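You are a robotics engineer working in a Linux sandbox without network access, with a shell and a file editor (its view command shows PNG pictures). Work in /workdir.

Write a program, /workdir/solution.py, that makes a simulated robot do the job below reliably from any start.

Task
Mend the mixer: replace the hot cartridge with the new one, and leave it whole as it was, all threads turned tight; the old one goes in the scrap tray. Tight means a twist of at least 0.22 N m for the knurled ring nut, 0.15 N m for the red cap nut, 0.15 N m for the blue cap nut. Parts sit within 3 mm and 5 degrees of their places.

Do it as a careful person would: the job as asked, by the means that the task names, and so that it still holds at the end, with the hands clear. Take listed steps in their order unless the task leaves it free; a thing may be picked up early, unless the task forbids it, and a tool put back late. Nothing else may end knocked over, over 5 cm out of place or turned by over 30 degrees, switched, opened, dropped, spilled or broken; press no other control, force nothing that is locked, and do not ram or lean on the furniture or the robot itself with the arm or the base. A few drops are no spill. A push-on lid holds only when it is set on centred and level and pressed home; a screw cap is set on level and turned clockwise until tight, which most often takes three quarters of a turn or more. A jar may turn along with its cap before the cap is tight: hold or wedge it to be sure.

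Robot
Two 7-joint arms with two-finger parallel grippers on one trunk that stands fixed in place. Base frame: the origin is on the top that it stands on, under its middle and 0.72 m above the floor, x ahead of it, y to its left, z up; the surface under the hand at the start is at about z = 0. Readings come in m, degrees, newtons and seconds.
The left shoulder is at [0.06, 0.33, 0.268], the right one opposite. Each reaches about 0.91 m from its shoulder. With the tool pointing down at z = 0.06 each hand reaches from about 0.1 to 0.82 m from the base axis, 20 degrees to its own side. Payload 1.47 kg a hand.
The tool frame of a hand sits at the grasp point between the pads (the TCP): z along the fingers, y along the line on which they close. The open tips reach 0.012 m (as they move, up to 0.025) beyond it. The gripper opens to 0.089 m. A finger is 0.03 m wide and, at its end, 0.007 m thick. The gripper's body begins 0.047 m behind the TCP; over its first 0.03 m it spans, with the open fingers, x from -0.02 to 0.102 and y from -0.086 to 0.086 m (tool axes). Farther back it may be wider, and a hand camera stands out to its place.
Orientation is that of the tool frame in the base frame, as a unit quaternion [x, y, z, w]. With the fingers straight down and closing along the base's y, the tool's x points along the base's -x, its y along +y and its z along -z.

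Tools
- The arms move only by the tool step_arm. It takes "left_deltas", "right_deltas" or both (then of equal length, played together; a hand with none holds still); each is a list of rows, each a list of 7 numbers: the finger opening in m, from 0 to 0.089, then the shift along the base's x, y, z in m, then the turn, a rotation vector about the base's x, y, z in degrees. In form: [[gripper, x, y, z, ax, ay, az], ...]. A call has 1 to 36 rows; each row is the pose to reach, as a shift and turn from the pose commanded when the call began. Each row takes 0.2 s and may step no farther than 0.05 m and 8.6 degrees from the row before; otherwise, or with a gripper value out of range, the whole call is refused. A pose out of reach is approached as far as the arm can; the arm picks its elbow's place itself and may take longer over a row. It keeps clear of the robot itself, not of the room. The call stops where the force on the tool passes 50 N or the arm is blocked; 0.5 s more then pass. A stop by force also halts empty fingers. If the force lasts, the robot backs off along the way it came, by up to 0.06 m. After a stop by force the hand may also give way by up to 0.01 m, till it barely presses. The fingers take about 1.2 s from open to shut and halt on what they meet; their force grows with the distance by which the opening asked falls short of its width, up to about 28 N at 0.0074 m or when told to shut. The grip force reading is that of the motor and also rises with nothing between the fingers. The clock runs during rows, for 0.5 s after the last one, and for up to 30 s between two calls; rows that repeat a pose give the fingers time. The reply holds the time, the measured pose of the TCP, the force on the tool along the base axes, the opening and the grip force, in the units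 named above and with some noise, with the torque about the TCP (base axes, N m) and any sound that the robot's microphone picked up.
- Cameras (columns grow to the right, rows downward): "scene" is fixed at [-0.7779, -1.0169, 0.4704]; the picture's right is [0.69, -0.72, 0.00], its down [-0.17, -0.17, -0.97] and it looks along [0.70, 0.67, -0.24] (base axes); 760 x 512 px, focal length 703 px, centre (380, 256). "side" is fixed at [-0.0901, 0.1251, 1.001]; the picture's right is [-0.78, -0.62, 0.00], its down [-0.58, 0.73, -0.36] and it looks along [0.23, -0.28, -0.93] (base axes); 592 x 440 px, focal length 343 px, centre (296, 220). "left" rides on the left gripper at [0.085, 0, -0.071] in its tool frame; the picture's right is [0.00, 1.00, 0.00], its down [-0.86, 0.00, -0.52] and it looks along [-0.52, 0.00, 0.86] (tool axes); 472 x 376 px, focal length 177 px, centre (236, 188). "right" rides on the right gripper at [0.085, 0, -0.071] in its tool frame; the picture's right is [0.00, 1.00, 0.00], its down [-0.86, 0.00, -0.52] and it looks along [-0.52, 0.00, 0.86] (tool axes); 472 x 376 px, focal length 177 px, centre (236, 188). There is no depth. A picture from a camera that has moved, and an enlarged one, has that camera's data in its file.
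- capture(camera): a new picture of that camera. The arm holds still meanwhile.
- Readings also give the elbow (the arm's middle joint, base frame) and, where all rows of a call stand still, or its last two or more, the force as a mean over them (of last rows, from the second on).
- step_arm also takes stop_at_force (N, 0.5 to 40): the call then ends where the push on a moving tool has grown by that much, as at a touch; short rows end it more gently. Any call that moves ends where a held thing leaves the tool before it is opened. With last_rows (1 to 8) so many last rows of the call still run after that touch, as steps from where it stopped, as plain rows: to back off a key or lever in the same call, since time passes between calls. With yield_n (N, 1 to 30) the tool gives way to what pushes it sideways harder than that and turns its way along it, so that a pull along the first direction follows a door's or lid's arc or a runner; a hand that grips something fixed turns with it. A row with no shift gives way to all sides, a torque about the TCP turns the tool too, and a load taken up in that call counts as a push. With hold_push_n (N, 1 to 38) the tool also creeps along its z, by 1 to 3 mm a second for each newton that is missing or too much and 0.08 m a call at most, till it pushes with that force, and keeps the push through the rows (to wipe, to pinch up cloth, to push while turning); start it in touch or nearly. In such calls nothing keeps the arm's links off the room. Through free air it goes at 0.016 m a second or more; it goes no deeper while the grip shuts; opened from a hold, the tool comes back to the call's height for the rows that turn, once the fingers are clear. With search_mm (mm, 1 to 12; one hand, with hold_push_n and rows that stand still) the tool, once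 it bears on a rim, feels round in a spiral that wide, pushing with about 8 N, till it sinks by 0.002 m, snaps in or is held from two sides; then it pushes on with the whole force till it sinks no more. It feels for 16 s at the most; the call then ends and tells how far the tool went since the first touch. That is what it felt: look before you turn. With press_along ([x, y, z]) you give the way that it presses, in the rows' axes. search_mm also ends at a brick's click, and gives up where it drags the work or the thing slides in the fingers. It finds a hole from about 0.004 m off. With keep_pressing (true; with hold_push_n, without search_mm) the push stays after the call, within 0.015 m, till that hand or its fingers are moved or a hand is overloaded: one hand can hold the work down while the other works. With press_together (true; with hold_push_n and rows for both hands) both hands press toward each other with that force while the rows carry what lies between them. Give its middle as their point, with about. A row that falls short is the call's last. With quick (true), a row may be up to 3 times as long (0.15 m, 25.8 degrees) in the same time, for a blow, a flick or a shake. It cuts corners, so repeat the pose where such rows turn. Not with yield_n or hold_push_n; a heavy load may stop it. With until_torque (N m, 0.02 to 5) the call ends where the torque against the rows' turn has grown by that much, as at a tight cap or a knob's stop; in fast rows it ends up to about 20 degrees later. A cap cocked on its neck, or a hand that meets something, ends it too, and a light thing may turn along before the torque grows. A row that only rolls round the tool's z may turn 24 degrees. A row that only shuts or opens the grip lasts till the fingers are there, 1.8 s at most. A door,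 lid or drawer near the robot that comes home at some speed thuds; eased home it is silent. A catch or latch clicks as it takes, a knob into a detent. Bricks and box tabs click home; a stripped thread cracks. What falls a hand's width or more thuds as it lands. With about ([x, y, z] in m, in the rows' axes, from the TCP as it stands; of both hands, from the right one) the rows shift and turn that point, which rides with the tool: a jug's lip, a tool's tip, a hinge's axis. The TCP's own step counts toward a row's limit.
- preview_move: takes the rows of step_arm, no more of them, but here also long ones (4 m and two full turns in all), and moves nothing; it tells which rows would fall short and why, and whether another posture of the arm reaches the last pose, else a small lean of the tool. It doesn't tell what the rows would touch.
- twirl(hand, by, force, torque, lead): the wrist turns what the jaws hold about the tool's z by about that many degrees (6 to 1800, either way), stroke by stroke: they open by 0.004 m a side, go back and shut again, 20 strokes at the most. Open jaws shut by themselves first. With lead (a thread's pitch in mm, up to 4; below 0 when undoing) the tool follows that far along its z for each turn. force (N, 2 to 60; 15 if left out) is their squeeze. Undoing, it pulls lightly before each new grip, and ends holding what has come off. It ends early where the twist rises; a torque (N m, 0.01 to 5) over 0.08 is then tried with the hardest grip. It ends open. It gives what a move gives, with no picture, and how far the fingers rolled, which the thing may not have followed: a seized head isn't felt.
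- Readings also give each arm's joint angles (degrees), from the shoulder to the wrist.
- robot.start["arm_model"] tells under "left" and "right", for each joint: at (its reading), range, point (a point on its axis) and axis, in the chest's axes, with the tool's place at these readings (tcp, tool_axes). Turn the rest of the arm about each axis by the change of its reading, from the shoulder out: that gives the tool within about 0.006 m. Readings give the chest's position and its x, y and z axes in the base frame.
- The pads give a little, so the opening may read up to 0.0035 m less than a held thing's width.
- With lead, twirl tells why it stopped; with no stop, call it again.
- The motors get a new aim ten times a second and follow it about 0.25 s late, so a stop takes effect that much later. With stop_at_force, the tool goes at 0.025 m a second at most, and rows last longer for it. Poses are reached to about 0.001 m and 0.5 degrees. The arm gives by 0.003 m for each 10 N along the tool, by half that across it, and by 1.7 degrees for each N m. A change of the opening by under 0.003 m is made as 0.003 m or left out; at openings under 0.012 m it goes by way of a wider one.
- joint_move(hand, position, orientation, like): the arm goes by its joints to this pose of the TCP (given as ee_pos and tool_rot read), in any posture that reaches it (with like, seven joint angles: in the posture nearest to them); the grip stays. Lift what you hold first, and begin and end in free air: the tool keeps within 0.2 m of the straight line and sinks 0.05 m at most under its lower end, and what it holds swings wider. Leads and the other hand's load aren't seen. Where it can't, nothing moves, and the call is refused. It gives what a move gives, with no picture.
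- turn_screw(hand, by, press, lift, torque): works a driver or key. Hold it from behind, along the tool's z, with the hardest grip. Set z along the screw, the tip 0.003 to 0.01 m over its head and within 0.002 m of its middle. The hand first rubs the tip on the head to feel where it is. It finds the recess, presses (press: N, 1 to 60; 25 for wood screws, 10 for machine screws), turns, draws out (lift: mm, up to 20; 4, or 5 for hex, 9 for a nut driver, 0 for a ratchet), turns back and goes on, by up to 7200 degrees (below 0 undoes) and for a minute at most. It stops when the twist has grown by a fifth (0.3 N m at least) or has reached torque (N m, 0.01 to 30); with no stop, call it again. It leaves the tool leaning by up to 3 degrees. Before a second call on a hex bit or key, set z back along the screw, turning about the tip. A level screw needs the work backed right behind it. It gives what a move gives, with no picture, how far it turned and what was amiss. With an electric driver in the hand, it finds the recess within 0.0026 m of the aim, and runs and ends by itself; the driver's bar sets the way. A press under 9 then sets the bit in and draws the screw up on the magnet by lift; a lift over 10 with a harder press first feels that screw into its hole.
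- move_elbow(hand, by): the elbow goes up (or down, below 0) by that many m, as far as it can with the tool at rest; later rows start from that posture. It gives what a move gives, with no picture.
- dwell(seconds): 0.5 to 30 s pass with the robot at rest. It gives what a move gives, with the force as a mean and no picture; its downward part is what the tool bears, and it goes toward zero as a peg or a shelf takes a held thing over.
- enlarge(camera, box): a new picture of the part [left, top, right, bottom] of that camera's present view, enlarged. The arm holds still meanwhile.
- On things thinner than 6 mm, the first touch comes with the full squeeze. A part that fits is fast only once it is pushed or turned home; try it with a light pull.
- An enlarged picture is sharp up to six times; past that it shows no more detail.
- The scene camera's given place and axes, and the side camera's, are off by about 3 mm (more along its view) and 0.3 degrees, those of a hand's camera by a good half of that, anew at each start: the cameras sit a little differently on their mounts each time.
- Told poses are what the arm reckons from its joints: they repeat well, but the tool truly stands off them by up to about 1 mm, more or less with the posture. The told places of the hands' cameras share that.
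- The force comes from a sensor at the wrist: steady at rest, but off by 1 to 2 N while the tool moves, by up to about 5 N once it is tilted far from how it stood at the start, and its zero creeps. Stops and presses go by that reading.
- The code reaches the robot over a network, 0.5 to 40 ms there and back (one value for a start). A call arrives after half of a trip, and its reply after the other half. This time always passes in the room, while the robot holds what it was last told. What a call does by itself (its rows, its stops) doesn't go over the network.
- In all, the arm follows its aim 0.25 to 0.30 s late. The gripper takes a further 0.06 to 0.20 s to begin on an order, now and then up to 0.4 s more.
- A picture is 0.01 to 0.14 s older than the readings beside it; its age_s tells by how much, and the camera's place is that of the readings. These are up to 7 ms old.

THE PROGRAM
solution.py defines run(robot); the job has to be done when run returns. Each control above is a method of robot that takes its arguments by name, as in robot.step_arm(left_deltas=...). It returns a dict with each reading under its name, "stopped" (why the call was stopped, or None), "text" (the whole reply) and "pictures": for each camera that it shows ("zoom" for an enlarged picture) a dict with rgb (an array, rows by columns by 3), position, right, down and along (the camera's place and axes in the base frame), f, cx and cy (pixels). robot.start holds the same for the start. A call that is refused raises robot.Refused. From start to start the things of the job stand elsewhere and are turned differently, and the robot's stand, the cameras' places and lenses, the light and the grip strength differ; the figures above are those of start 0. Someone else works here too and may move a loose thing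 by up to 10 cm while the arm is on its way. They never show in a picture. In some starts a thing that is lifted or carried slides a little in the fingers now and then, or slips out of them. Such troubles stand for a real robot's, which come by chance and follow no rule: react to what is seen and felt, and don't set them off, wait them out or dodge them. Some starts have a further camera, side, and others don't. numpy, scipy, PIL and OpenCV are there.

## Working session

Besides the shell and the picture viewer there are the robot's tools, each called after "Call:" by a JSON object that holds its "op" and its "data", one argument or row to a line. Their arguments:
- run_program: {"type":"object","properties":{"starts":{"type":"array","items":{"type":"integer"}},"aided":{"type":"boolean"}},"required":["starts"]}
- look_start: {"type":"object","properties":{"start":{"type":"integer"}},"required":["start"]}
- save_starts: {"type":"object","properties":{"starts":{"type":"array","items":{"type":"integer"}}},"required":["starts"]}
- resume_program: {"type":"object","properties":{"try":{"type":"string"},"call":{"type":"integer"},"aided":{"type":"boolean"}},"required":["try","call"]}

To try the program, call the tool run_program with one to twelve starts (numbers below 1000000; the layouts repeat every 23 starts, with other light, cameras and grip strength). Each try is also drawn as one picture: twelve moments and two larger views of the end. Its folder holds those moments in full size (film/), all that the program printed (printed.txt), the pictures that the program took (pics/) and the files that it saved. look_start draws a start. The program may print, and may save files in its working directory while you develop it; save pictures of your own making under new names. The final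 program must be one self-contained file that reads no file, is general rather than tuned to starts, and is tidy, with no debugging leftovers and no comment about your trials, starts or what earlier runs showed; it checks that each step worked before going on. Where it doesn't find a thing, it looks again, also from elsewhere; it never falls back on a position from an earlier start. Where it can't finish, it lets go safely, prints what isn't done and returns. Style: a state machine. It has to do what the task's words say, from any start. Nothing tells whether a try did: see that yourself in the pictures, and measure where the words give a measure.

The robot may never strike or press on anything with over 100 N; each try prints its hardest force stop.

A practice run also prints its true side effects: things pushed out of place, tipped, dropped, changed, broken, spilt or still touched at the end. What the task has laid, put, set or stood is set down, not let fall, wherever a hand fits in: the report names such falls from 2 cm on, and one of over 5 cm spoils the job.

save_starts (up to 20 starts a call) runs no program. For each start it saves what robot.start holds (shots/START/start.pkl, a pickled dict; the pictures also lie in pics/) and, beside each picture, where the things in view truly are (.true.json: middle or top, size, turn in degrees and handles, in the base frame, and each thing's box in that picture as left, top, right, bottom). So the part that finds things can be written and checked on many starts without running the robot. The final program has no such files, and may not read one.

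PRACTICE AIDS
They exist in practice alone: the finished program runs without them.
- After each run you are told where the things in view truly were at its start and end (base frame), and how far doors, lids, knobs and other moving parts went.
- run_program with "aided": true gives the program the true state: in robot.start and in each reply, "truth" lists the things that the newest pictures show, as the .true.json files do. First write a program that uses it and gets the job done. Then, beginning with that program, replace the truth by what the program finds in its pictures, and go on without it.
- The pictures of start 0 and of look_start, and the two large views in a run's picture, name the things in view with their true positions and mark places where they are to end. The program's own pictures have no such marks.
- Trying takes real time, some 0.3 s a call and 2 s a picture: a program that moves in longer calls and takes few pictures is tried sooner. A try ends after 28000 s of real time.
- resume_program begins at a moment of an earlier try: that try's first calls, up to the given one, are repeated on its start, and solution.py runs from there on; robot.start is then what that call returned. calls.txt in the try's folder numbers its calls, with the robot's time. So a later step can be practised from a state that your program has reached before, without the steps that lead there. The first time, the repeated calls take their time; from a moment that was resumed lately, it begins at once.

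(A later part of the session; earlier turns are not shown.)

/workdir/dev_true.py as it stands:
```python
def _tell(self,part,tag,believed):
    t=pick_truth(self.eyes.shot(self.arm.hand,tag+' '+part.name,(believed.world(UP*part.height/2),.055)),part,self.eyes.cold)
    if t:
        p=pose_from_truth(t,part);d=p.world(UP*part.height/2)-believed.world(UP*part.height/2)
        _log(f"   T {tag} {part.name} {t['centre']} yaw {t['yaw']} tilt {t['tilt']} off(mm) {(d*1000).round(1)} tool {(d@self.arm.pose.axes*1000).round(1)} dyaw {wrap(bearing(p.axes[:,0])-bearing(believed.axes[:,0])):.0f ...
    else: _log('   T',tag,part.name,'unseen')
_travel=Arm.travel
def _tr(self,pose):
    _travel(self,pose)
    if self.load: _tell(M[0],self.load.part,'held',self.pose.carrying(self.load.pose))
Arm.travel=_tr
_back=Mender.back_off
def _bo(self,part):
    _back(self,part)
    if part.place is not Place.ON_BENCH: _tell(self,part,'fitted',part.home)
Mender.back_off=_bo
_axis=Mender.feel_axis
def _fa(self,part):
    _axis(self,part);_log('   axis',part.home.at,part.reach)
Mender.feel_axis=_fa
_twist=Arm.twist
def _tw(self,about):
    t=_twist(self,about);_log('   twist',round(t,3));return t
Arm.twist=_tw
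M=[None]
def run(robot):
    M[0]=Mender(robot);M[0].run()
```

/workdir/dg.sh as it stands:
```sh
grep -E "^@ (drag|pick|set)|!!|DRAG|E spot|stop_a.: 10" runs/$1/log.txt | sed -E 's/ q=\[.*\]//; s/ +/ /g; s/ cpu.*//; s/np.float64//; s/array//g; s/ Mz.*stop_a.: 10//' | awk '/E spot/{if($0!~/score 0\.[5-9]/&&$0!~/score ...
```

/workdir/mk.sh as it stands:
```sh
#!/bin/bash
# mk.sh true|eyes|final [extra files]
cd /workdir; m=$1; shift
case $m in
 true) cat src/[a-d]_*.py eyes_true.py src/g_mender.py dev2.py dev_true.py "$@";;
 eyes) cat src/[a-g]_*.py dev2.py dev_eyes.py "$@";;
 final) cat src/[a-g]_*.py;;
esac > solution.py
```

Call:
{"op": "resume_program", "data": {
  "try": "032_start97",
  "call": 255,
  "aided": true
}}

```text
start 97: the program ran to its end; ended at 572 s after 42 calls; force stops 0; side effects: none; picture: runs/046_start97/film.png
truly, at the start (base frame, m): new cartridge middle [0.127, 0.038, 0.039], turned -157.0 degrees; chrome shroud middle [0.065, -0.075, 0.062], turned -90.0 degrees; tap lever middle [0.043, -0.075, 0.089], turned -90.0 degrees; chrome shroud middle [0.065, -0.225, 0.062], turned -90.0 degrees; tap lever middle [0.043, -0.225, 0.089], turned -90.0 degrees; red cap nut middle [0.065, -0.075, 0.106], turned -90.0 degrees; blue cap nut middle [0.065, -0.225, 0.106], turned -90.0 degrees; scrap top [0.235, -0.45, 0.004], turned -90.0 degrees; leaflet middle [0.372, -0.143, 0.133], turned -88.0 degrees; scrap tray middle [0.235, -0.45, 0.015], turned -90.0 degrees
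truly, at the end (base frame, m): new cartridge middle [0.2, -0.042, 0.023], turned 166.0 degrees; chrome shroud middle [0.361, 0.18, 0.018], turned -27.0 degrees; tap lever middle [0.18, -0.006, 0.009], turned -74.0 degrees; chrome shroud middle [0.065, -0.225, 0.062], turned -90.0 degrees; tap lever middle [0.043, -0.225, 0.089], turned -90.0 degrees; knurled ring nut middle [0.299, 0.32, 0.013], turned 48.0 degrees; red cap nut middle [0.2, -0.08, 0.008], turned -57.0 degrees; blue cap nut middle [0.065, -0.225, 0.106], turned -90.0 degrees; hot cartridge middle [0.238, -0.455, 0.014], turned -167.0 degrees; scrap top [0.235, -0.45, 0.004], turned -90.0 degrees
The mixer is mended.
```

```bash
cd /workdir; grep -E "^@|!!|DRAG|E (spot|locate)|stop_a.: (10|4|5)" runs/046_start97/log.txt | sed -E 's/ q=\[.*\]//; s/ +/ /g; s/np.float64//; s/array//g; s/ Mz.*stop_a.://' | cut -c1-190 | tail -14; tail -3 runs/046_start97/looks.jsonl | head -1 | cut -c1-50
```

```text
@ survey new cartridge call 0 t=510.0 cpu=0
@ search new cartridge call 21 t=537.6 cpu=10
 E locate new cartridge [ 0.0888 -0.0231 0.018 ] x-3.7 z[-0.9 -0.43 0. ] score 0.64 TRUE [0.053, -0.041, 0.018] yaw 115.0 tilt 90 err [0.5 1.3 0. ]
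 E spot new cartridge [ 0.0888 -0.0231 0.018 ] x-3.7 z[-0.9 -0.43 0. ] score 0.64 TRUE [0.053, -0.041, 0.018] yaw 115.0 tilt 90 err [0.5 1.3 0. ]
@ pick_up new cartridge call 24 t=542.1 cpu=11
 E locate new cartridge [ 0.0894 -0.0237 0.018 ] x-3.3 z[-0.9 -0.43 0. ] score 0.65 TRUE [0.053, -0.041, 0.018] yaw 115.0 tilt 90 err [1.3 0.5 0. ]
 #31 step_13 l t=554.7 p=[0.092, -0.0229, 0.0393] F=[2.0, 0.0, 0.4] 5} 
@ set_down new cartridge call 33 t=557.8 cpu=13
 #36 step_15 l t=562.9 p=[0.2108, -0.0001, 0.0491] F=[2.0, 0.2, 1.5] 4} stopped in row 10 (left hand): the force on the tool changed by as much as was asked; the commanded pose now lies on t
 #37 step_7 l t=563.9 p=[0.2109, -0.0005, 0.0491] F=[1.7, 0.3, 1.5] 4} stopped in row 2 (left hand): the force on the tool changed by as much as was asked; the commanded pose now lies on the
 E locate new cartridge [ 0.2169 -0.0053 0.01 ] x40.2 z[-0.36 -0.93 0. ] score 0.51 TRUE [0.2, -0.042, 0.023] yaw 166.0 tilt 97 err [ 3. 0.3 -13. ]
@ withdraw call 41 t=568.6 cpu=14
!! The mixer is mended.
{"n": 26, "cam": "left", "zoom": true, "tag": "loc
```

```bash
cd /workdir && ./mk.sh eyes && rm -rf /tmp/src_047 && cp -r src /tmp/src_047 && cat summ.py last.sh | head -30
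```

```text
import json,glob,pickle,numpy as np
for i in range(40):
    s=pickle.load(open(f'shots/{i}/start.pkl','rb'))
    th={}
    for f in glob.glob(f'shots/{i}/pics/*.true.json'):
        for t in json.load(open(f))['things']:
            key=(t['name'],tuple(t.get('centre',t.get('top'))))
            th[key]=t
    print('==',i,list(s['pictures']),s['left_ee_pos'],s['right_ee_pos'],s['chest position'], 'f',[p['f'] for p in s['pictures'].values()])
    if i<24:
      for k in sorted(th):
        t=th[k]
        if t['name'] in('scrap',):continue
        print('   ',t['name'],k[1],t['size'],t['yaw'])
#!/bin/bash
ls -dt /workdir/runs/*/ | head -1
```

Call:
{"op": "run_program", "data": {
  "starts": [181,182,183,184,185,186,187,188,189,190,191,193]
}}

```text
start 181: the program ran to its end; ended at 1119 s after 532 calls; force stops 0; side effects: none; picture: runs/047_start181/film.png
truly, at the start (base frame, m): new cartridge middle [0.199, 0.209, 0.039], turned -132.0 degrees; chrome shroud middle [0.065, 0.225, 0.062], turned -90.0 degrees; tap lever middle [0.043, 0.225, 0.089], turned -90.0 degrees; chrome shroud middle [0.065, 0.075, 0.062], turned -90.0 degrees; tap lever middle [0.043, 0.075, 0.089], turned -90.0 degrees; red cap nut middle [0.065, 0.225, 0.106], turned -90.0 degrees; blue cap nut middle [0.065, 0.075, 0.106], turned -90.0 degrees; scrap top [0.235, -0.15, 0.004], turned -90.0 degrees; leaflet middle [0.431, 0.098, 0.133], turned -87.0 degrees; scrap tray middle [0.235, -0.15, 0.015], turned -90.0 degrees
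truly, at the end (base frame, m): new cartridge middle [0.065, 0.225, 0.069], turned -178.0 degrees; chrome shroud middle [0.065, 0.226, 0.062], turned -115.0 degrees; tap lever middle [0.043, 0.225, 0.089], turned -90.0 degrees; chrome shroud middle [0.065, 0.075, 0.062], turned -90.0 degrees; tap lever middle [0.043, 0.075, 0.089], turned -90.0 degrees; red cap nut middle [0.065, 0.225, 0.106], turned 24.0 degrees; blue cap nut middle [0.065, 0.075, 0.106], turned -90.0 degrees; hot cartridge middle [0.24, -0.152, 0.014], turned -151.0 degrees; scrap top [0.235, -0.15, 0.004], turned -90.0 degrees; scrap tray middle [0.235, -0.15, 0.015], turned -90.0 degrees
SEAT: the new cartridge is not home in the valve
The mixer is mended.

start 182: the program ran to its end; ended at 900 s after 415 calls; force stops 0; side effects: none; picture: runs/047_start182/film.png
truly, at the start (base frame, m): new cartridge middle [0.193, 0.212, 0.039], turned -78.0 degrees; chrome shroud middle [0.065, 0.225, 0.062], turned -90.0 degrees; tap lever middle [0.043, 0.225, 0.089], turned -90.0 degrees; chrome shroud middle [0.065, 0.075, 0.062], turned -90.0 degrees; tap lever middle [0.043, 0.075, 0.089], turned -90.0 degrees; red cap nut middle [0.065, 0.225, 0.106], turned -90.0 degrees; blue cap nut middle [0.065, 0.075, 0.106], turned -90.0 degrees; scrap top [0.235, -0.15, 0.004], turned -90.0 degrees; leaflet middle [0.426, 0.243, 0.133], turned -78.0 degrees; scrap tray middle [0.235, -0.15, 0.015], turned -90.0 degrees
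truly, at the end (base frame, m): new cartridge middle [0.065, 0.225, 0.069], turned -124.0 degrees; chrome shroud middle [0.066, 0.225, 0.062], turned -125.0 degrees; tap lever middle [0.043, 0.226, 0.089], turned -91.0 degrees; chrome shroud middle [0.065, 0.075, 0.062], turned -90.0 degrees; tap lever middle [0.043, 0.075, 0.089], turned -90.0 degrees; red cap nut middle [0.065, 0.225, 0.106], turned 80.0 degrees; blue cap nut middle [0.065, 0.075, 0.106], turned -90.0 degrees; hot cartridge middle [0.242, -0.156, 0.014], turned -150.0 degrees; scrap top [0.235, -0.15, 0.004], turned -90.0 degrees; scrap tray middle [0.235, -0.15, 0.015], turned -90.0 degrees
The mixer is mended.

start 183: the program ran to its end; ended at 975 s after 427 calls; force stops 0; side effects: none; picture: runs/047_start183/film.png
truly, at the start (base frame, m): new cartridge middle [0.228, 0.204, 0.039], turned 170.0 degrees; chrome shroud middle [0.065, 0.225, 0.062], turned -90.0 degrees; tap lever middle [0.043, 0.225, 0.089], turned -90.0 degrees; chrome shroud middle [0.065, 0.075, 0.062], turned -90.0 degrees; tap lever middle [0.043, 0.075, 0.089], turned -90.0 degrees; red cap nut middle [0.065, 0.225, 0.106], turned -90.0 degrees; blue cap nut middle [0.065, 0.075, 0.106], turned -90.0 degrees; scrap top [0.235, -0.15, 0.004], turned -90.0 degrees; leaflet middle [0.404, 0.179, 0.133], turned -93.0 degrees; scrap tray middle [0.235, -0.15, 0.015], turned -90.0 degrees
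truly, at the end (base frame, m): new cartridge middle [0.065, 0.225, 0.069], turned 156.0 degrees; chrome shroud middle [0.066, 0.225, 0.062], turned -101.0 degrees; tap lever middle [0.043, 0.225, 0.089], turned -89.0 degrees; chrome shroud middle [0.065, 0.075, 0.062], turned -90.0 degrees; tap lever middle [0.043, 0.075, 0.089], turned -90.0 degrees; red cap nut middle [0.065, 0.225, 0.106], turned 56.0 degrees; blue cap nut middle [0.065, 0.075, 0.106], turned -90.0 degrees; hot cartridge middle [0.239, -0.155, 0.014], turned -150.0 degrees; scrap top [0.235, -0.15, 0.004], turned -90.0 degrees; scrap tray middle [0.235, -0.15, 0.015], turned -90.0 degrees
The mixer is mended.

start 184: the program ran to its end; ended at 860 s after 366 calls; force stops 0; side effects: none; picture: runs/047_start184/film.png
truly, at the start (base frame, m): new cartridge middle [0.063, 0.123, 0.039], turned 151.0 degrees; chrome shroud middle [0.065, -0.075, 0.062], turned -90.0 degrees; tap lever middle [0.043, -0.075, 0.089], turned -90.0 degrees; chrome shroud middle [0.065, -0.225, 0.062], turned -90.0 degrees; tap lever middle [0.043, -0.225, 0.089], turned -90.0 degrees; red cap nut middle [0.065, -0.075, 0.106], turned -90.0 degrees; blue cap nut middle [0.065, -0.225, 0.106], turned -90.0 degrees; scrap top [0.235, -0.45, 0.004], turned -90.0 degrees; leaflet middle [0.388, -0.09, 0.133], turned -96.0 degrees; scrap tray middle [0.235, -0.45, 0.015], turned -90.0 degrees
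truly, at the end (base frame, m): new cartridge middle [0.065, -0.075, 0.069], turned 44.0 degrees; chrome shroud middle [0.065, -0.076, 0.062], turned 166.0 degrees; tap lever middle [0.043, -0.075, 0.089], turned -89.0 degrees; chrome shroud middle [0.065, -0.225, 0.062], turned -90.0 degrees; tap lever middle [0.043, -0.225, 0.089], turned -90.0 degrees; red cap nut middle [0.065, -0.075, 0.106], turned 23.0 degrees; blue cap nut middle [0.065, -0.225, 0.106], turned -90.0 degrees; hot cartridge middle [0.237, -0.454, 0.014], turned -165.0 degrees; scrap top [0.235, -0.45, 0.004], turned -90.0 degrees
The mixer is mended.

start 185: the program ran to its end; ended at 822 s after 353 calls; force stops 0; side effects: none; picture: runs/047_start185/film.png
truly, at the start (base frame, m): new cartridge middle [0.082, -0.02, 0.047], turned 99.0 degrees; chrome shroud middle [0.065, -0.075, 0.062], turned -90.0 degrees; tap lever middle [0.043, -0.075, 0.089], turned -90.0 degrees; chrome shroud middle [0.065, -0.225, 0.062], turned -90.0 degrees; tap lever middle [0.043, -0.225, 0.089], turned -90.0 degrees; red cap nut middle [0.065, -0.075, 0.106], turned -90.0 degrees; blue cap nut middle [0.065, -0.225, 0.106], turned -90.0 degrees; scrap top [0.235, -0.45, 0.004], turned -90.0 degrees; leaflet middle [0.414, -0.081, 0.133], turned -73.0 degrees; scrap tray middle [0.235, -0.45, 0.015], turned -90.0 degrees
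truly, at the end (base frame, m): new cartridge middle [0.065, -0.075, 0.069], turned -37.0 degrees; chrome shroud middle [0.065, -0.075, 0.062], turned -110.0 degrees; tap lever middle [0.043, -0.075, 0.089], turned -90.0 degrees; chrome shroud middle [0.065, -0.225, 0.062], turned -90.0 degrees; tap lever middle [0.043, -0.225, 0.089], turned -90.0 degrees; red cap nut middle [0.065, -0.075, 0.106], turned 19.0 degrees; blue cap nut middle [0.065, -0.225, 0.106], turned -90.0 degrees; hot cartridge middle [0.242, -0.452, 0.014], turned -165.0 degrees; scrap top [0.235, -0.45, 0.004], turned -90.0 degrees
The mixer is mended.

start 186: the program ran to its end; ended at 1160 s after 528 calls; force stops 0; side effects: none; picture: runs/047_start186/film.png
truly, at the start (base frame, m): new cartridge middle [0.223, 0.264, 0.039], turned -115.0 degrees; chrome shroud middle [0.065, 0.225, 0.062], turned -90.0 degrees; tap lever middle [0.043, 0.225, 0.089], turned -90.0 degrees; chrome shroud middle [0.065, 0.075, 0.062], turned -90.0 degrees; tap lever middle [0.043, 0.075, 0.089], turned -90.0 degrees; red cap nut middle [0.065, 0.225, 0.106], turned -90.0 degrees; blue cap nut middle [0.065, 0.075, 0.106], turned -90.0 degrees; scrap top [0.235, -0.15, 0.004], turned -90.0 degrees; leaflet middle [0.38, 0.167, 0.133], turned -88.0 degrees; scrap tray middle [0.235, -0.15, 0.015], turned -90.0 degrees
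truly, at the end (base frame, m): new cartridge middle [0.065, 0.225, 0.069], turned -37.0 degrees; chrome shroud middle [0.065, 0.226, 0.062], turned -133.0 degrees; tap lever middle [0.044, 0.226, 0.089], turned -91.0 degrees; chrome shroud middle [0.065, 0.075, 0.062], turned -90.0 degrees; tap lever middle [0.043, 0.075, 0.089], turned -90.0 degrees; red cap nut middle [0.065, 0.225, 0.106], turned 66.0 degrees; blue cap nut middle [0.065, 0.075, 0.106], turned -90.0 degrees; hot cartridge middle [0.24, -0.158, 0.014], turned -150.0 degrees; scrap top [0.235, -0.15, 0.004], turned -90.0 degrees; scrap tray middle [0.235, -0.15, 0.015], turned -90.0 degrees
SEAT: the new cartridge is not home in the valve
PICK_UP: the lever slipped from the fingers
The mixer is mended.

start 187: the program ran to its end; ended at 1001 s after 449 calls; force stops 0; side effects: none; picture: runs/047_start187/film.png
truly, at the start (base frame, m): new cartridge middle [0.245, 0.274, 0.039], turned 83.0 degrees; chrome shroud middle [0.065, 0.225, 0.062], turned -90.0 degrees; tap lever middle [0.043, 0.225, 0.089], turned -90.0 degrees; chrome shroud middle [0.065, 0.075, 0.062], turned -90.0 degrees; tap lever middle [0.043, 0.075, 0.089], turned -90.0 degrees; red cap nut middle [0.065, 0.225, 0.106], turned -90.0 degrees; blue cap nut middle [0.065, 0.075, 0.106], turned -90.0 degrees; scrap top [0.235, -0.15, 0.004], turned -90.0 degrees; leaflet middle [0.391, 0.244, 0.133], turned -92.0 degrees; scrap tray middle [0.235, -0.15, 0.015], turned -90.0 degrees
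truly, at the end (base frame, m): new cartridge middle [0.065, 0.225, 0.069], turned 89.0 degrees; chrome shroud middle [0.066, 0.225, 0.062], turned -129.0 degrees; tap lever middle [0.043, 0.225, 0.089], turned -90.0 degrees; chrome shroud middle [0.065, 0.075, 0.062], turned -90.0 degrees; tap lever middle [0.043, 0.075, 0.089], turned -90.0 degrees; red cap nut middle [0.065, 0.225, 0.106], turned 70.0 degrees; blue cap nut middle [0.065, 0.075, 0.106], turned -90.0 degrees; hot cartridge middle [0.244, -0.162, 0.014], turned -150.0 degrees; scrap top [0.235, -0.15, 0.004], turned -90.0 degrees; scrap tray middle [0.235, -0.15, 0.015], turned -90.0 degrees
LIFT_OFF: the shroud sits fast
The mixer is mended.

start 188: the program crashed; ended at 627 s after 271 calls; force stops 0; side effects: mx worn on the floor; mx worn was dropped, not set down; picture: runs/047_start188/film.png
truly, at the start (base frame, m): new cartridge middle [0.382, 0.404, 0.039], turned -113.0 degrees; chrome shroud middle [0.065, 0.225, 0.062], turned -90.0 degrees; tap lever middle [0.043, 0.225, 0.089], turned -90.0 degrees; chrome shroud middle [0.065, 0.075, 0.062], turned -90.0 degrees; tap lever middle [0.043, 0.075, 0.089], turned -90.0 degrees; red cap nut middle [0.065, 0.225, 0.106], turned -90.0 degrees; blue cap nut middle [0.065, 0.075, 0.106], turned -90.0 degrees; scrap top [0.235, -0.15, 0.004], turned -90.0 degrees; leaflet middle [0.424, 0.103, 0.133], turned -91.0 degrees; scrap tray middle [0.235, -0.15, 0.015], turned -90.0 degrees
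truly, at the end (base frame, m): new cartridge middle [0.382, 0.404, 0.039], turned -113.0 degrees; chrome shroud middle [0.4, -0.221, 0.018], turned -141.0 degrees; tap lever middle [0.182, 0.308, 0.009], turned -56.0 degrees; chrome shroud middle [0.065, 0.075, 0.062], turned -90.0 degrees; tap lever middle [0.043, 0.075, 0.089], turned -90.0 degrees; knurled ring nut middle [0.241, -0.319, 0.013], turned -172.0 degrees; red cap nut middle [0.22, 0.242, 0.008], turned 56.0 degrees; blue cap nut middle [0.065, 0.075, 0.106], turned -90.0 degrees; hot cartridge middle [-0.142, 0.176, -0.71], turned 91.0 degrees; scrap top [0.235, -0.15, 0.004], turned -90.0 degrees
LIFT_OFF: the right hand did not get where it was sent
RECOVER: the old cartridge slipped from the fingers
SEAT: the old cartridge is not home in the valve
SCRAP: the old cartridge slipped from the fingers
Traceback (most recent call last):
  File "solution.py", line 2331, in run
    M[0]=Mender(robot);M[0].run()
                       ~~~~~~~~^^
  File "solution.py", line 1499, in run
    state = getattr(self, state.name.lower())()
  File "solution.py", line 2281, in g
    return f(self)
  File "solution.py", line 1827, in search
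    best = best_of([best, self.look_for(part, point, .16)])
                          ~~~~~~~~~~~~~^^^^^^^^^^^^^^^^^^
  File "solution.py", line 2092, in look_for
    return self.eyes.spot(part, self.arm, point, reach)
           ~~~~~~~~~~~~~~^^^^^^^^^^^^^^^^^^^^^^^^^^^^^^
  File "solution.py", line 2303, in g
    R=r=f(self,*a);ex=''
        ~^^^^^^^^^
  File "solution.py", line 1400, in spot
    tiles = tiles[picture.sample(colour, tiles[:, None] + grid(TILE, .002)).max(axis=1) > .7]
                  ~~~~~~~~~~~~~~^^^^^^^^^^^^^^^^^^^^^^^^^^^^^^^^^^^^^^^^^^^
  File "solution.py", line 1022, in sample
    return cv2.remap(image, self.project(points), None, cv2.INTER_LINEAR)
           ~~~~~~~~~^^^^^^^^^^^^^^^^^^^^^^^^^^^^^^^^^^^^^^^^^^^^^^^^^^^^^
cv2.error: OpenCV(4.12.0) /io/opencv/modules/imgproc/src/imgwarp.cpp:1703: error: (-215:Assertion failed) !_map1.empty() in function 'remap'

start 189: the program ran to its end; ended at 816 s after 345 calls; force stops 0; side effects: none; picture: runs/047_start189/film.png
truly, at the start (base frame, m): new cartridge middle [0.127, 0.038, 0.039], turned -157.0 degrees; chrome shroud middle [0.065, -0.075, 0.062], turned -90.0 degrees; tap lever middle [0.043, -0.075, 0.089], turned -90.0 degrees; chrome shroud middle [0.065, -0.225, 0.062], turned -90.0 degrees; tap lever middle [0.043, -0.225, 0.089], turned -90.0 degrees; red cap nut middle [0.065, -0.075, 0.106], turned -90.0 degrees; blue cap nut middle [0.065, -0.225, 0.106], turned -90.0 degrees; scrap top [0.235, -0.45, 0.004], turned -90.0 degrees; leaflet middle [0.372, -0.143, 0.133], turned -88.0 degrees; scrap tray middle [0.235, -0.45, 0.015], turned -90.0 degrees
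truly, at the end (base frame, m): new cartridge middle [0.065, -0.075, 0.069], turned -24.0 degrees; chrome shroud middle [0.065, -0.076, 0.062], turned -135.0 degrees; tap lever middle [0.044, -0.075, 0.089], turned -90.0 degrees; chrome shroud middle [0.065, -0.225, 0.062], turned -90.0 degrees; tap lever middle [0.043, -0.225, 0.089], turned -90.0 degrees; red cap nut middle [0.065, -0.075, 0.106], turned 19.0 degrees; blue cap nut middle [0.065, -0.225, 0.106], turned -90.0 degrees; hot cartridge middle [0.239, -0.451, 0.014], turned -165.0 degrees; scrap top [0.235, -0.45, 0.004], turned -90.0 degrees
The mixer is mended.

start 190: the program ran to its end; ended at 1003 s after 473 calls; force stops 0; side effects: none; picture: runs/047_start190/film.png
truly, at the start (base frame, m): new cartridge middle [0.119, 0.111, 0.047], turned 164.0 degrees; chrome shroud middle [0.065, 0.225, 0.062], turned -90.0 degrees; tap lever middle [0.043, 0.225, 0.089], turned -90.0 degrees; chrome shroud middle [0.065, 0.075, 0.062], turned -90.0 degrees; tap lever middle [0.043, 0.075, 0.089], turned -90.0 degrees; red cap nut middle [0.065, 0.225, 0.106], turned -90.0 degrees; blue cap nut middle [0.065, 0.075, 0.106], turned -90.0 degrees; scrap top [0.235, -0.15, 0.004], turned -90.0 degrees; leaflet middle [0.386, 0.257, 0.133], turned -102.0 degrees; scrap tray middle [0.235, -0.15, 0.015], turned -90.0 degrees
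truly, at the end (base frame, m): new cartridge middle [0.065, 0.225, 0.069], turned 64.0 degrees; chrome shroud middle [0.066, 0.226, 0.062], turned -165.0 degrees; tap lever middle [0.044, 0.225, 0.089], turned -90.0 degrees; chrome shroud middle [0.065, 0.075, 0.062], turned -90.0 degrees; tap lever middle [0.043, 0.075, 0.089], turned -90.0 degrees; red cap nut middle [0.065, 0.225, 0.106], turned 87.0 degrees; blue cap nut middle [0.065, 0.075, 0.106], turned -90.0 degrees; hot cartridge middle [0.242, -0.153, 0.014], turned -150.0 degrees; scrap top [0.235, -0.15, 0.004], turned -90.0 degrees; scrap tray middle [0.235, -0.15, 0.015], turned -90.0 degrees
The mixer is mended.

start 191: the program ran to its end; ended at 1008 s after 447 calls; force stops 0; side effects: none; picture: runs/047_start191/film.png
truly, at the start (base frame, m): new cartridge middle [0.315, 0.448, 0.039], turned -102.0 degrees; chrome shroud middle [0.065, 0.225, 0.062], turned -90.0 degrees; tap lever middle [0.043, 0.225, 0.089], turned -90.0 degrees; chrome shroud middle [0.065, 0.075, 0.062], turned -90.0 degrees; tap lever middle [0.043, 0.075, 0.089], turned -90.0 degrees; red cap nut middle [0.065, 0.225, 0.106], turned -90.0 degrees; blue cap nut middle [0.065, 0.075, 0.106], turned -90.0 degrees; scrap top [0.235, -0.15, 0.004], turned -90.0 degrees; leaflet middle [0.409, 0.19, 0.133], turned -94.0 degrees; scrap tray middle [0.235, -0.15, 0.015], turned -90.0 degrees
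truly, at the end (base frame, m): new cartridge middle [0.065, 0.225, 0.069], turned -146.0 degrees; chrome shroud middle [0.066, 0.224, 0.062], turned -110.0 degrees; tap lever middle [0.044, 0.225, 0.089], turned -91.0 degrees; chrome shroud middle [0.065, 0.075, 0.062], turned -90.0 degrees; tap lever middle [0.043, 0.075, 0.089], turned -90.0 degrees; red cap nut middle [0.065, 0.225, 0.106], turned 41.0 degrees; blue cap nut middle [0.065, 0.075, 0.106], turned -90.0 degrees; hot cartridge middle [0.242, -0.157, 0.014], turned -151.0 degrees; scrap top [0.235, -0.15, 0.004], turned -90.0 degrees; scrap tray middle [0.235, -0.15, 0.015], turned -90.0 degrees
The mixer is mended.

start 193: the program ran to its end; ended at 1059 s after 485 calls; force stops 0; side effects: none; picture: runs/047_start193/film.png
truly, at the start (base frame, m): new cartridge middle [0.178, 0.217, 0.01], turned -10.0 degrees; chrome shroud middle [0.065, 0.225, 0.062], turned -90.0 degrees; tap lever middle [0.043, 0.225, 0.089], turned -90.0 degrees; chrome shroud middle [0.065, 0.075, 0.062], turned -90.0 degrees; tap lever middle [0.043, 0.075, 0.089], turned -90.0 degrees; red cap nut middle [0.065, 0.225, 0.106], turned -90.0 degrees; blue cap nut middle [0.065, 0.075, 0.106], turned -90.0 degrees; scrap top [0.235, -0.15, 0.004], turned -90.0 degrees; leaflet middle [0.411, 0.046, 0.133], turned -90.0 degrees
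truly, at the end (base frame, m): new cartridge middle [0.065, 0.225, 0.069], turned 88.0 degrees; chrome shroud middle [0.066, 0.225, 0.062], turned -45.0 degrees; tap lever middle [0.043, 0.226, 0.089], turned -91.0 degrees; chrome shroud middle [0.065, 0.075, 0.062], turned -90.0 degrees; tap lever middle [0.043, 0.075, 0.089], turned -90.0 degrees; red cap nut middle [0.065, 0.225, 0.106], turned 70.0 degrees; blue cap nut middle [0.065, 0.075, 0.106], turned -90.0 degrees; hot cartridge middle [0.241, -0.153, 0.014], turned -151.0 degrees; scrap top [0.235, -0.15, 0.004], turned -90.0 degrees; scrap tray middle [0.235, -0.15, 0.015], turned -90.0 degrees
PICK_UP: the fingers met something on their way to the new cartridge
The mixer is mended.
```

```bash
cd /workdir; f() { sed -E 's/ q=\[.*\]//; s/ +/ /g; s/ Mz=\S+//; s/ cpu.*//; s/stopped in row/row/; s/the force on the tool changed.*//; s/ t=\S+//' | cut -c1-150; }; n=$(grep -n -m1 "@ lift_off old" runs/047_start188/log.txt | cut -d: -f1); tail -n +$n runs/047_start188/log.txt | grep -v "E locate" | f | head -56
```

```text
@ lift_off old cartridge call 197
 #198 step_1 r p=[0.3049, -0.2655, 0.142] F=[0.2, 0.2, -0.1] o=0.0207 g=0.1 
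 #199 joint r p=[0.0688, 0.2189, 0.1547] F=[0.4, 0.4, -0.6] o=0.0207 g=0.1 
 #200 step_12 r p=[0.0685, 0.2185, 0.1077] F=[0.3, 0.5, -0.2] o=0.0207 g=0.0 {'stop_a': 5} 
 #201 step_4 r p=[0.0688, 0.2187, 0.1081] F=[0.7, 0.9, -0.2] o=0.0076 g=27.8 
 #202 step_3 r p=[0.0688, 0.2185, 0.1082] F=[0.8, 5.5, -8.8] o=0.0076 g=27.9 
 #203 step_3 r p=[0.0686, 0.2182, 0.1083] F=[1.4, 5.2, -14.5] o=0.0076 g=28.0 
 #204 step_3 r p=[0.0693, 0.2178, 0.1102] F=[0.9, 4.0, -17.9] o=0.0076 g=28.3 
 #205 step_3 r p=[0.069, 0.2233, 0.1301] F=[0.1, 0.1, 3.7] o=0.0081 g=27.5 
 #206 step_2 r p=[0.069, 0.2232, 0.1301] F=[-0.1, 1.0, 2.1] o=0.0081 g=27.8 
 #207 step_4 r p=[0.0695, 0.2197, 0.1631] F=[-0.1, 0.4, -0.3] o=0.0076 g=0.7 
!! LIFT_OFF: the right hand did not get where it was sent
@ recover old cartridge call 207
 #208 step_2 r p=[0.0692, 0.2176, 0.1627] F=[0.2, 0.4, -0.7] o=0.0 g=22.9 row 2 (right hand): the held thing left the tool; the commanded pose is now 
!! RECOVER: the old cartridge slipped from the fingers
@ recover old cartridge call 208
 #209 step_1 r p=[0.069, 0.2184, 0.1647] F=[0.4, 0.6, -0.4] o=0.0339 g=0.0 
 #210 step_2 r p=[0.0698, 0.2182, 0.1796] F=[0.4, 0.7, -0.5] o=0.0339 g=0.1 
 #211 step_2 r p=[0.0698, 0.2183, 0.1949] F=[0.6, 0.4, -0.4] o=0.0339 g=0.0 
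 #212 step_2 r p=[0.0691, 0.2185, 0.2092] F=[0.4, 0.5, -0.5] o=0.0339 g=0.0 
@ seat old cartridge call 212
 #213 joint r p=[0.069, 0.2187, 0.1714] F=[0.1, 0.3, -0.5] o=0.0339 g=0.0 
 #214 step_1 r p=[0.069, 0.2186, 0.1712] F=[0.2, 0.5, -0.5] o=0.0 g=22.7 
 #215 step_12 r p=[0.0688, 0.219, 0.1238] F=[0.3, 0.2, -0.3] o=0.0 g=22.6 {'stop_a': 4} 
 #216 step_2 r p=[0.0692, 0.2183, 0.1711] F=[0.4, 0.3, -0.6] o=0.0 g=22.5 
 #217 step_1 r p=[0.0693, 0.2184, 0.1711] F=[0.1, 0.4, -0.3] o=0.0168 g=0.2 
!! SEAT: the old cartridge is not home in the valve
@ recover old cartridge call 217
 #218 step_2 r p=[0.069, 0.2187, 0.1861] F=[0.3, 0.4, -0.5] o=0.0168 g=0.0 
 #219 step_2 r p=[0.069, 0.2193, 0.2017] F=[0.5, 0.3, -0.5] o=0.0168 g=0.1 
@ search old cartridge call 219
 #220 joint r p=[0.0355, 0.1626, 0.151] F=[0.4, -0.2, -0.2] o=0.0168 g=0.0 
 #221 joint r p=[-0.0157, 0.1961, 0.2293] F=[0.5, -0.1, -0.2] o=0.0168 g=0.0 
 E spot old cartridge [-0.0719 0.2174 0.01 ] x155.2 z[1. 0.07 0. ] score 0.53 
 #228 joint r p=[0.0502, 0.1811, 0.202] F=[0.4, -0.3, 0.0] o=0.0168 g=0.1 
 #229 joint r p=[0.1346, 0.1965, 0.2287] F=[0.5, -0.1, -0.1] o=0.0168 g=0.0 
 E spot old cartridge None score 0.00 
 #231 joint r p=[0.1869, 0.2646, 0.1801] F=[0.2, 0.0, -0.4] o=0.0168 g=0.1 
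 #232 joint r p=[0.1825, 0.3323, 0.1546] F=[0.5, 0.3, -0.8] o=0.0168 g=0.2 
 E spot old cartridge [-0.0299 0.223 0.0088] x-168.5 z[0.86 0.17 0.48] score 0.38 
 #239 joint r p=[0.1563, 0.2248, 0.3411] F=[0.3, 0.0, -0.5] o=0.0168 g=0.1 
 #240 joint r p=[-0.0422, 0.1518, 0.2286] F=[0.2, -0.2, -0.1] o=0.0168 g=0.0 
 E spot old cartridge [-0.0712 0.2146 0.01 ] x155.2 z[1. 0.07 0. ] score 0.65 
@ pick_up old cartridge call 242
 #243 joint r p=[0.2295, -0.0094, 0.3465] F=[0.5, 0.1, -0.4] o=0.0168 g=0.0 
 #244 joint r p=[0.25, -0.2501, 0.3991] F=[0.3, -0.1, 0.0] o=0.0168 g=0.1 
 #245 joint r p=[0.3407, -0.4333, 0.4366] F=[0.4, -0.2, 0.0] o=0.0168 g=0.1 
 #246 joint l p=[-0.2327, 0.7192, 0.3723] F=[0.0, -0.2, 0.1] o=0.0888 g=0.1 
 #247 joint l p=[0.1709, 0.6657, 0.4844] F=[0.0, -0.4, -0.2] o=0.0888 g=0.1 
 #248 joint l p=[0.2501, 0.2501, 0.3993] F=[0.1, 0.2, -0.2] o=0.0888 g=0.0 
 #249 joint l p=[-0.0329, 0.1793, 0.1148] F=[-0.2, -0.2, -0.3] o=0.0888 g=0.0 
 #250 joint l p=[-0.1118, 0.1885, 0.1388] F=[0.2, -0.3, 0.1] o=0.0888 g=0.1 
 #252 step_1 l p=[-0.1114, 0.1885, 0.1383] F=[0.2, -0.4, -0.3] o=0.0336 g=0.0 
 #253 joint l p=[-0.0555, 0.2159, 0.0829] F=[-0.2, -0.1, -0.4] o=0.0336 g=0.1 
 E still_there old cartridge True score 0.62 
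 #255 step_13 l p=[-0.0558, 0.2158, 0.0328] F=[-0.1, 0.1, -0.3] o=0.0336 g=0.0 {'stop_a': 5} 
```

```bash
cd /workdir && wc -l src/*.py && cat mk.sh && ls runs | tail -15 && tail -60 runs/047_start188/log.txt | cut -c1-220
```

```text
   135 src/a_geometry.py
   157 src/b_model.py
   356 src/c_arm.py
   278 src/d_parts.py
   293 src/e_vision.py
   210 src/f_eyes.py
   827 src/g_mender.py
  2256 total
#!/bin/bash
# mk.sh true|eyes|final [extra files]
cd /workdir; m=$1; shift
case $m in
 true) cat src/[a-d]_*.py eyes_true.py src/g_mender.py dev2.py dev_true.py "$@";;
 eyes) cat src/[a-g]_*.py dev2.py dev_eyes.py "$@";;
 final) cat src/[a-g]_*.py;;
esac > solution.py
044_start52
045_start52
046_start97
047_start181
047_start182
047_start183
047_start184
047_start185
047_start186
047_start187
047_start188
047_start189
047_start190
047_start191
047_start193
@ recover old cartridge call 217 t=512.9 cpu=26
  #218 step_2 r t=513.9 p=[0.069, 0.2187, 0.1861] F=[0.3, 0.4, -0.5] Mz=0.03 o=0.0168 g=0.0 q=[86, 9, 0, 118, 18, 40, 129]   
  #219 step_2 r t=514.8 p=[0.069, 0.2193, 0.2017] F=[0.5, 0.3, -0.5] Mz=0.03 o=0.0168 g=0.1 q=[86, 8, 0, 117, 17, 42, 130]   
@ search old cartridge call 219 t=514.8 cpu=26
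  #220 joint r t=516.1 p=[0.0355, 0.1626, 0.151] F=[0.4, -0.2, -0.2] Mz=-0.01 o=0.0168 g=0.0 q=[86, 12, 3, 116, 11, 56, 114]   
  #221 joint r t=517.7 p=[-0.0157, 0.1961, 0.2293] F=[0.5, -0.1, -0.2] Mz=0.0 o=0.0168 g=0.0 q=[93, 12, 6, 102, -1, 66, 79]   
   E locate old cartridge [-0.0719  0.2174  0.01  ] x155.2 z[1.   0.07 0.  ] score 0.53 
   E locate old cartridge [-0.0657  0.2124  0.0446] x8.8 z[ 0.9   0.14 -0.42] score 0.40 
   E locate old cartridge [-0.0623  0.219   0.0561] x2.6 z[ 0.73  0.03 -0.68] score 0.37 
   E locate old cartridge [-0.0617  0.2215  0.0572] x-5.1 z[ 0.71 -0.06 -0.7 ] score 0.22 
   E locate old cartridge [-0.0711  0.2173  0.0284] x4.1 z[ 0.95  0.07 -0.32] score 0.27 
   E spot old cartridge [-0.0719  0.2174  0.01  ] x155.2 z[1.   0.07 0.  ] score 0.53 
  #228 joint r t=536.9 p=[0.0502, 0.1811, 0.202] F=[0.4, -0.3, 0.0] Mz=-0.01 o=0.0168 g=0.1 q=[89, 12, 4, 105, -4, 67, 77]   
  #229 joint r t=537.9 p=[0.1346, 0.1965, 0.2287] F=[0.5, -0.1, -0.1] Mz=0.0 o=0.0168 g=0.0 q=[81, 12, 1, 102, 0, 66, 62]   
   E spot old cartridge None score 0.00 
  #231 joint r t=539.3 p=[0.1869, 0.2646, 0.1801] F=[0.2, 0.0, -0.4] Mz=0.0 o=0.0168 g=0.1 q=[73, 32, 2, 81, 10, 70, 77]   
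  #232 joint r t=540.3 p=[0.1825, 0.3323, 0.1546] F=[0.5, 0.3, -0.8] Mz=0.03 o=0.0168 g=0.2 q=[71, 45, 4, 67, 19, 69, 87]   
   E locate old cartridge [-0.061   0.2174  0.    ] x0.0 z[0. 0. 1.] score 0.00 
   E locate old cartridge [-0.0714  0.2182  0.01  ] x155.1 z[1.   0.07 0.  ] score 0.35 
   E locate old cartridge [-0.0425  0.2204  0.    ] x0.0 z[0. 0. 1.] score 0.07 
   E locate old cartridge [-0.0726  0.2182  0.01  ] x154.8 z[1.   0.06 0.  ] score 0.36 
   E locate old cartridge [-0.0299  0.223   0.0088] x-168.5 z[0.86 0.17 0.48] score 0.38 
   E spot old cartridge [-0.0299  0.223   0.0088] x-168.5 z[0.86 0.17 0.48] score 0.38 
  #239 joint r t=557.9 p=[0.1563, 0.2248, 0.3411] F=[0.3, 0.0, -0.5] Mz=0.01 o=0.0168 g=0.1 q=[81, 13, -4, 84, 8, 78, 39]   
  #240 joint r t=560.7 p=[-0.0422, 0.1518, 0.2286] F=[0.2, -0.2, -0.1] Mz=0.0 o=0.0168 g=0.0 q=[89, 4, 14, 112, -1, 64, -17]   
   E locate old cartridge [-0.0712  0.2146  0.01  ] x155.2 z[1.   0.07 0.  ] score 0.65 
   E spot old cartridge [-0.0712  0.2146  0.01  ] x155.2 z[1.   0.07 0.  ] score 0.65 
@ pick_up old cartridge call 242 t=560.7 cpu=61
  #243 joint r t=563.7 p=[0.2295, -0.0094, 0.3465] F=[0.5, 0.1, -0.4] Mz=-0.01 o=0.0168 g=0.0 q=[54, -22, 8, 119, 0, 83, 2]   
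  #244 joint r t=565.9 p=[0.25, -0.2501, 0.3991] F=[0.3, -0.1, 0.0] Mz=0.0 o=0.0168 g=0.1 q=[22, -50, 0, 127, 0, 102, 22]   
  #245 joint r t=567.5 p=[0.3407, -0.4333, 0.4366] F=[0.4, -0.2, 0.0] Mz=0.0 o=0.0168 g=0.1 q=[-20, -30, 0, 110, 0, 100, 22]   
  #246 joint l t=569.7 p=[-0.2327, 0.7192, 0.3723] F=[0.0, -0.2, 0.1] Mz=0.01 o=0.0888 g=0.1 q=[-126, 9, -1, 80, 0, 97, 23]   
  #247 joint l t=571.4 p=[0.1709, 0.6657, 0.4844] F=[0.0, -0.4, -0.2] Mz=0.03 o=0.0888 g=0.1 q=[-71, -21, -4, 96, 5, 100, 26]   
  #248 joint l t=574.0 p=[0.2501, 0.2501, 0.3993] F=[0.1, 0.2, -0.2] Mz=0.01 o=0.0888 g=0.0 q=[22, -50, 1, 127, 0, 102, 22]   
  #249 joint l t=577.7 p=[-0.0329, 0.1793, 0.1148] F=[-0.2, -0.2, -0.3] Mz=0.01 o=0.0888 g=0.0 q=[120, -44, -2, 171, 2, 65, 134]   
  #250 joint l t=578.9 p=[-0.1118, 0.1885, 0.1388] F=[0.2, -0.3, 0.1] Mz=0.0 o=0.0888 g=0.1 q=[136, -49, 5, 170, 4, 58, 157]   
   E locate old cartridge [-0.0709  0.2151  0.01  ] x155.2 z[1.   0.07 0.  ] score 0.62 
  #252 step_1 l t=581.1 p=[-0.1114, 0.1885, 0.1383] F=[0.2, -0.4, -0.3] Mz=0.01 o=0.0336 g=0.0 q=[136, -49, 5, 171, 4, 58, 157]   
  #253 joint l t=582.3 p=[-0.0555, 0.2159, 0.0829] F=[-0.2, -0.1, -0.4] Mz=0.02 o=0.0336 g=0.1 q=[148, -27, 2, 168, -11, 64, 161]   
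   E still_there old cartridge True score 0.62 
  #255 step_13 l t=586.3 p=[-0.0558, 0.2158, 0.0328] F=[-0.1, 0.1, -0.3] Mz=-0.01 o=0.0336 g=0.0 q=[142, -15, 8, 170, -13, 50, 163] {'stop_a': 5}  
  #256 step_1 l t=587.7 p=[-0.0558, 0.2158, 0.0327] F=[-0.2, -0.3, -0.3] Mz=0.01 o=0.0196 g=27.9 q=[142, -15, 8, 170, -13, 50, 163]   
  #257 step_6 l t=589.5 p=[-0.0558, 0.2168, 0.0829] F=[-0.2, -0.1, -1.6] Mz=0.01 o=0.0196 g=28.0 q=[144, -27, 7, 168, -9, 64, 159]   
@ scrap old cartridge call 257 t=589.5 cpu=64
  #258 joint l t=602.8 p=[-0.0628, 0.1852, 0.1494] F=[0.7, -0.4, -1.1] Mz=-0.01 o=0.0 g=22.2 q=[150, -53, 8, 172, -18, 71, 158]  stopped (left hand): the held thing left the tool; the commanded pose is now the measured o
!! SCRAP: the old cartridge slipped from the fingers
@ recover old cartridge call 258 t=602.8 cpu=76
  #259 step_1 l t=604.2 p=[-0.0626, 0.1852, 0.1489] F=[0.6, -0.2, -0.9] Mz=-0.01 o=0.0339 g=0.1 q=[150, -53, 8, 172, -18, 71, 158]   
@ search old cartridge call 259 t=604.2 cpu=76
  #260 joint l t=605.4 p=[-0.1662, 0.1813, 0.2291] F=[0.3, 0.2, -0.4] Mz=0.01 o=0.0339 g=0.0 q=[146, -41, 1, 152, 1, 70, 146]   
   E spot old cartridge None score 0.00 
  #262 joint l t=607.1 p=[0.0035, 0.1275, 0.2289] F=[-0.2, 0.2, -0.2] Mz=0.01 o=0.0339 g=0.0 q=[101, -57, 4, 159, 3, 78, 142]   
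   E locate old cartridge [ 0.0201 -0.015   0.    ] x0.0 z[0. 0. 1.] score 0.00 
   E spot old cartridge None score 0.00 
  #265 joint l t=611.1 p=[0.2386, 0.4052, 0.2298] F=[0.0, -0.4, -0.1] Mz=0.01 o=0.0339 g=0.0 q=[-25, -62, 2, 161, 2, 81, 135]   
  #266 joint l t=614.3 p=[-0.0968, 0.415, 0.2291] F=[-0.1, 0.0, -0.7] Mz=0.0 o=0.0339 g=0.1 q=[-150, -66, -1, 162, -1, 84, 130]   
   E spot old cartridge None score 0.00 
  #268 joint l t=622.1 p=[0.1771, 0.4208, 0.176] F=[0.1, 0.6, -0.1] Mz=0.03 o=0.0339 g=0.0 q=[-25, -57, -7, 166, -8, 85, 67]   
  #269 joint l t=625.3 p=[0.0973, 0.2242, 0.1352] F=[-0.8, 0.2, -0.4] Mz=-0.05 o=0.0339 g=0.1 q=[98, -48, -10, 169, -13, 86, 2]   
  #270 joint l t=627.0 p=[-0.1521, 0.2109, 0.2293] F=[0.1, -0.2, -0.4] Mz=0.0 o=0.0339 g=0.1 q=[147, -48, 3, 155, 2, 73, -12]   
```

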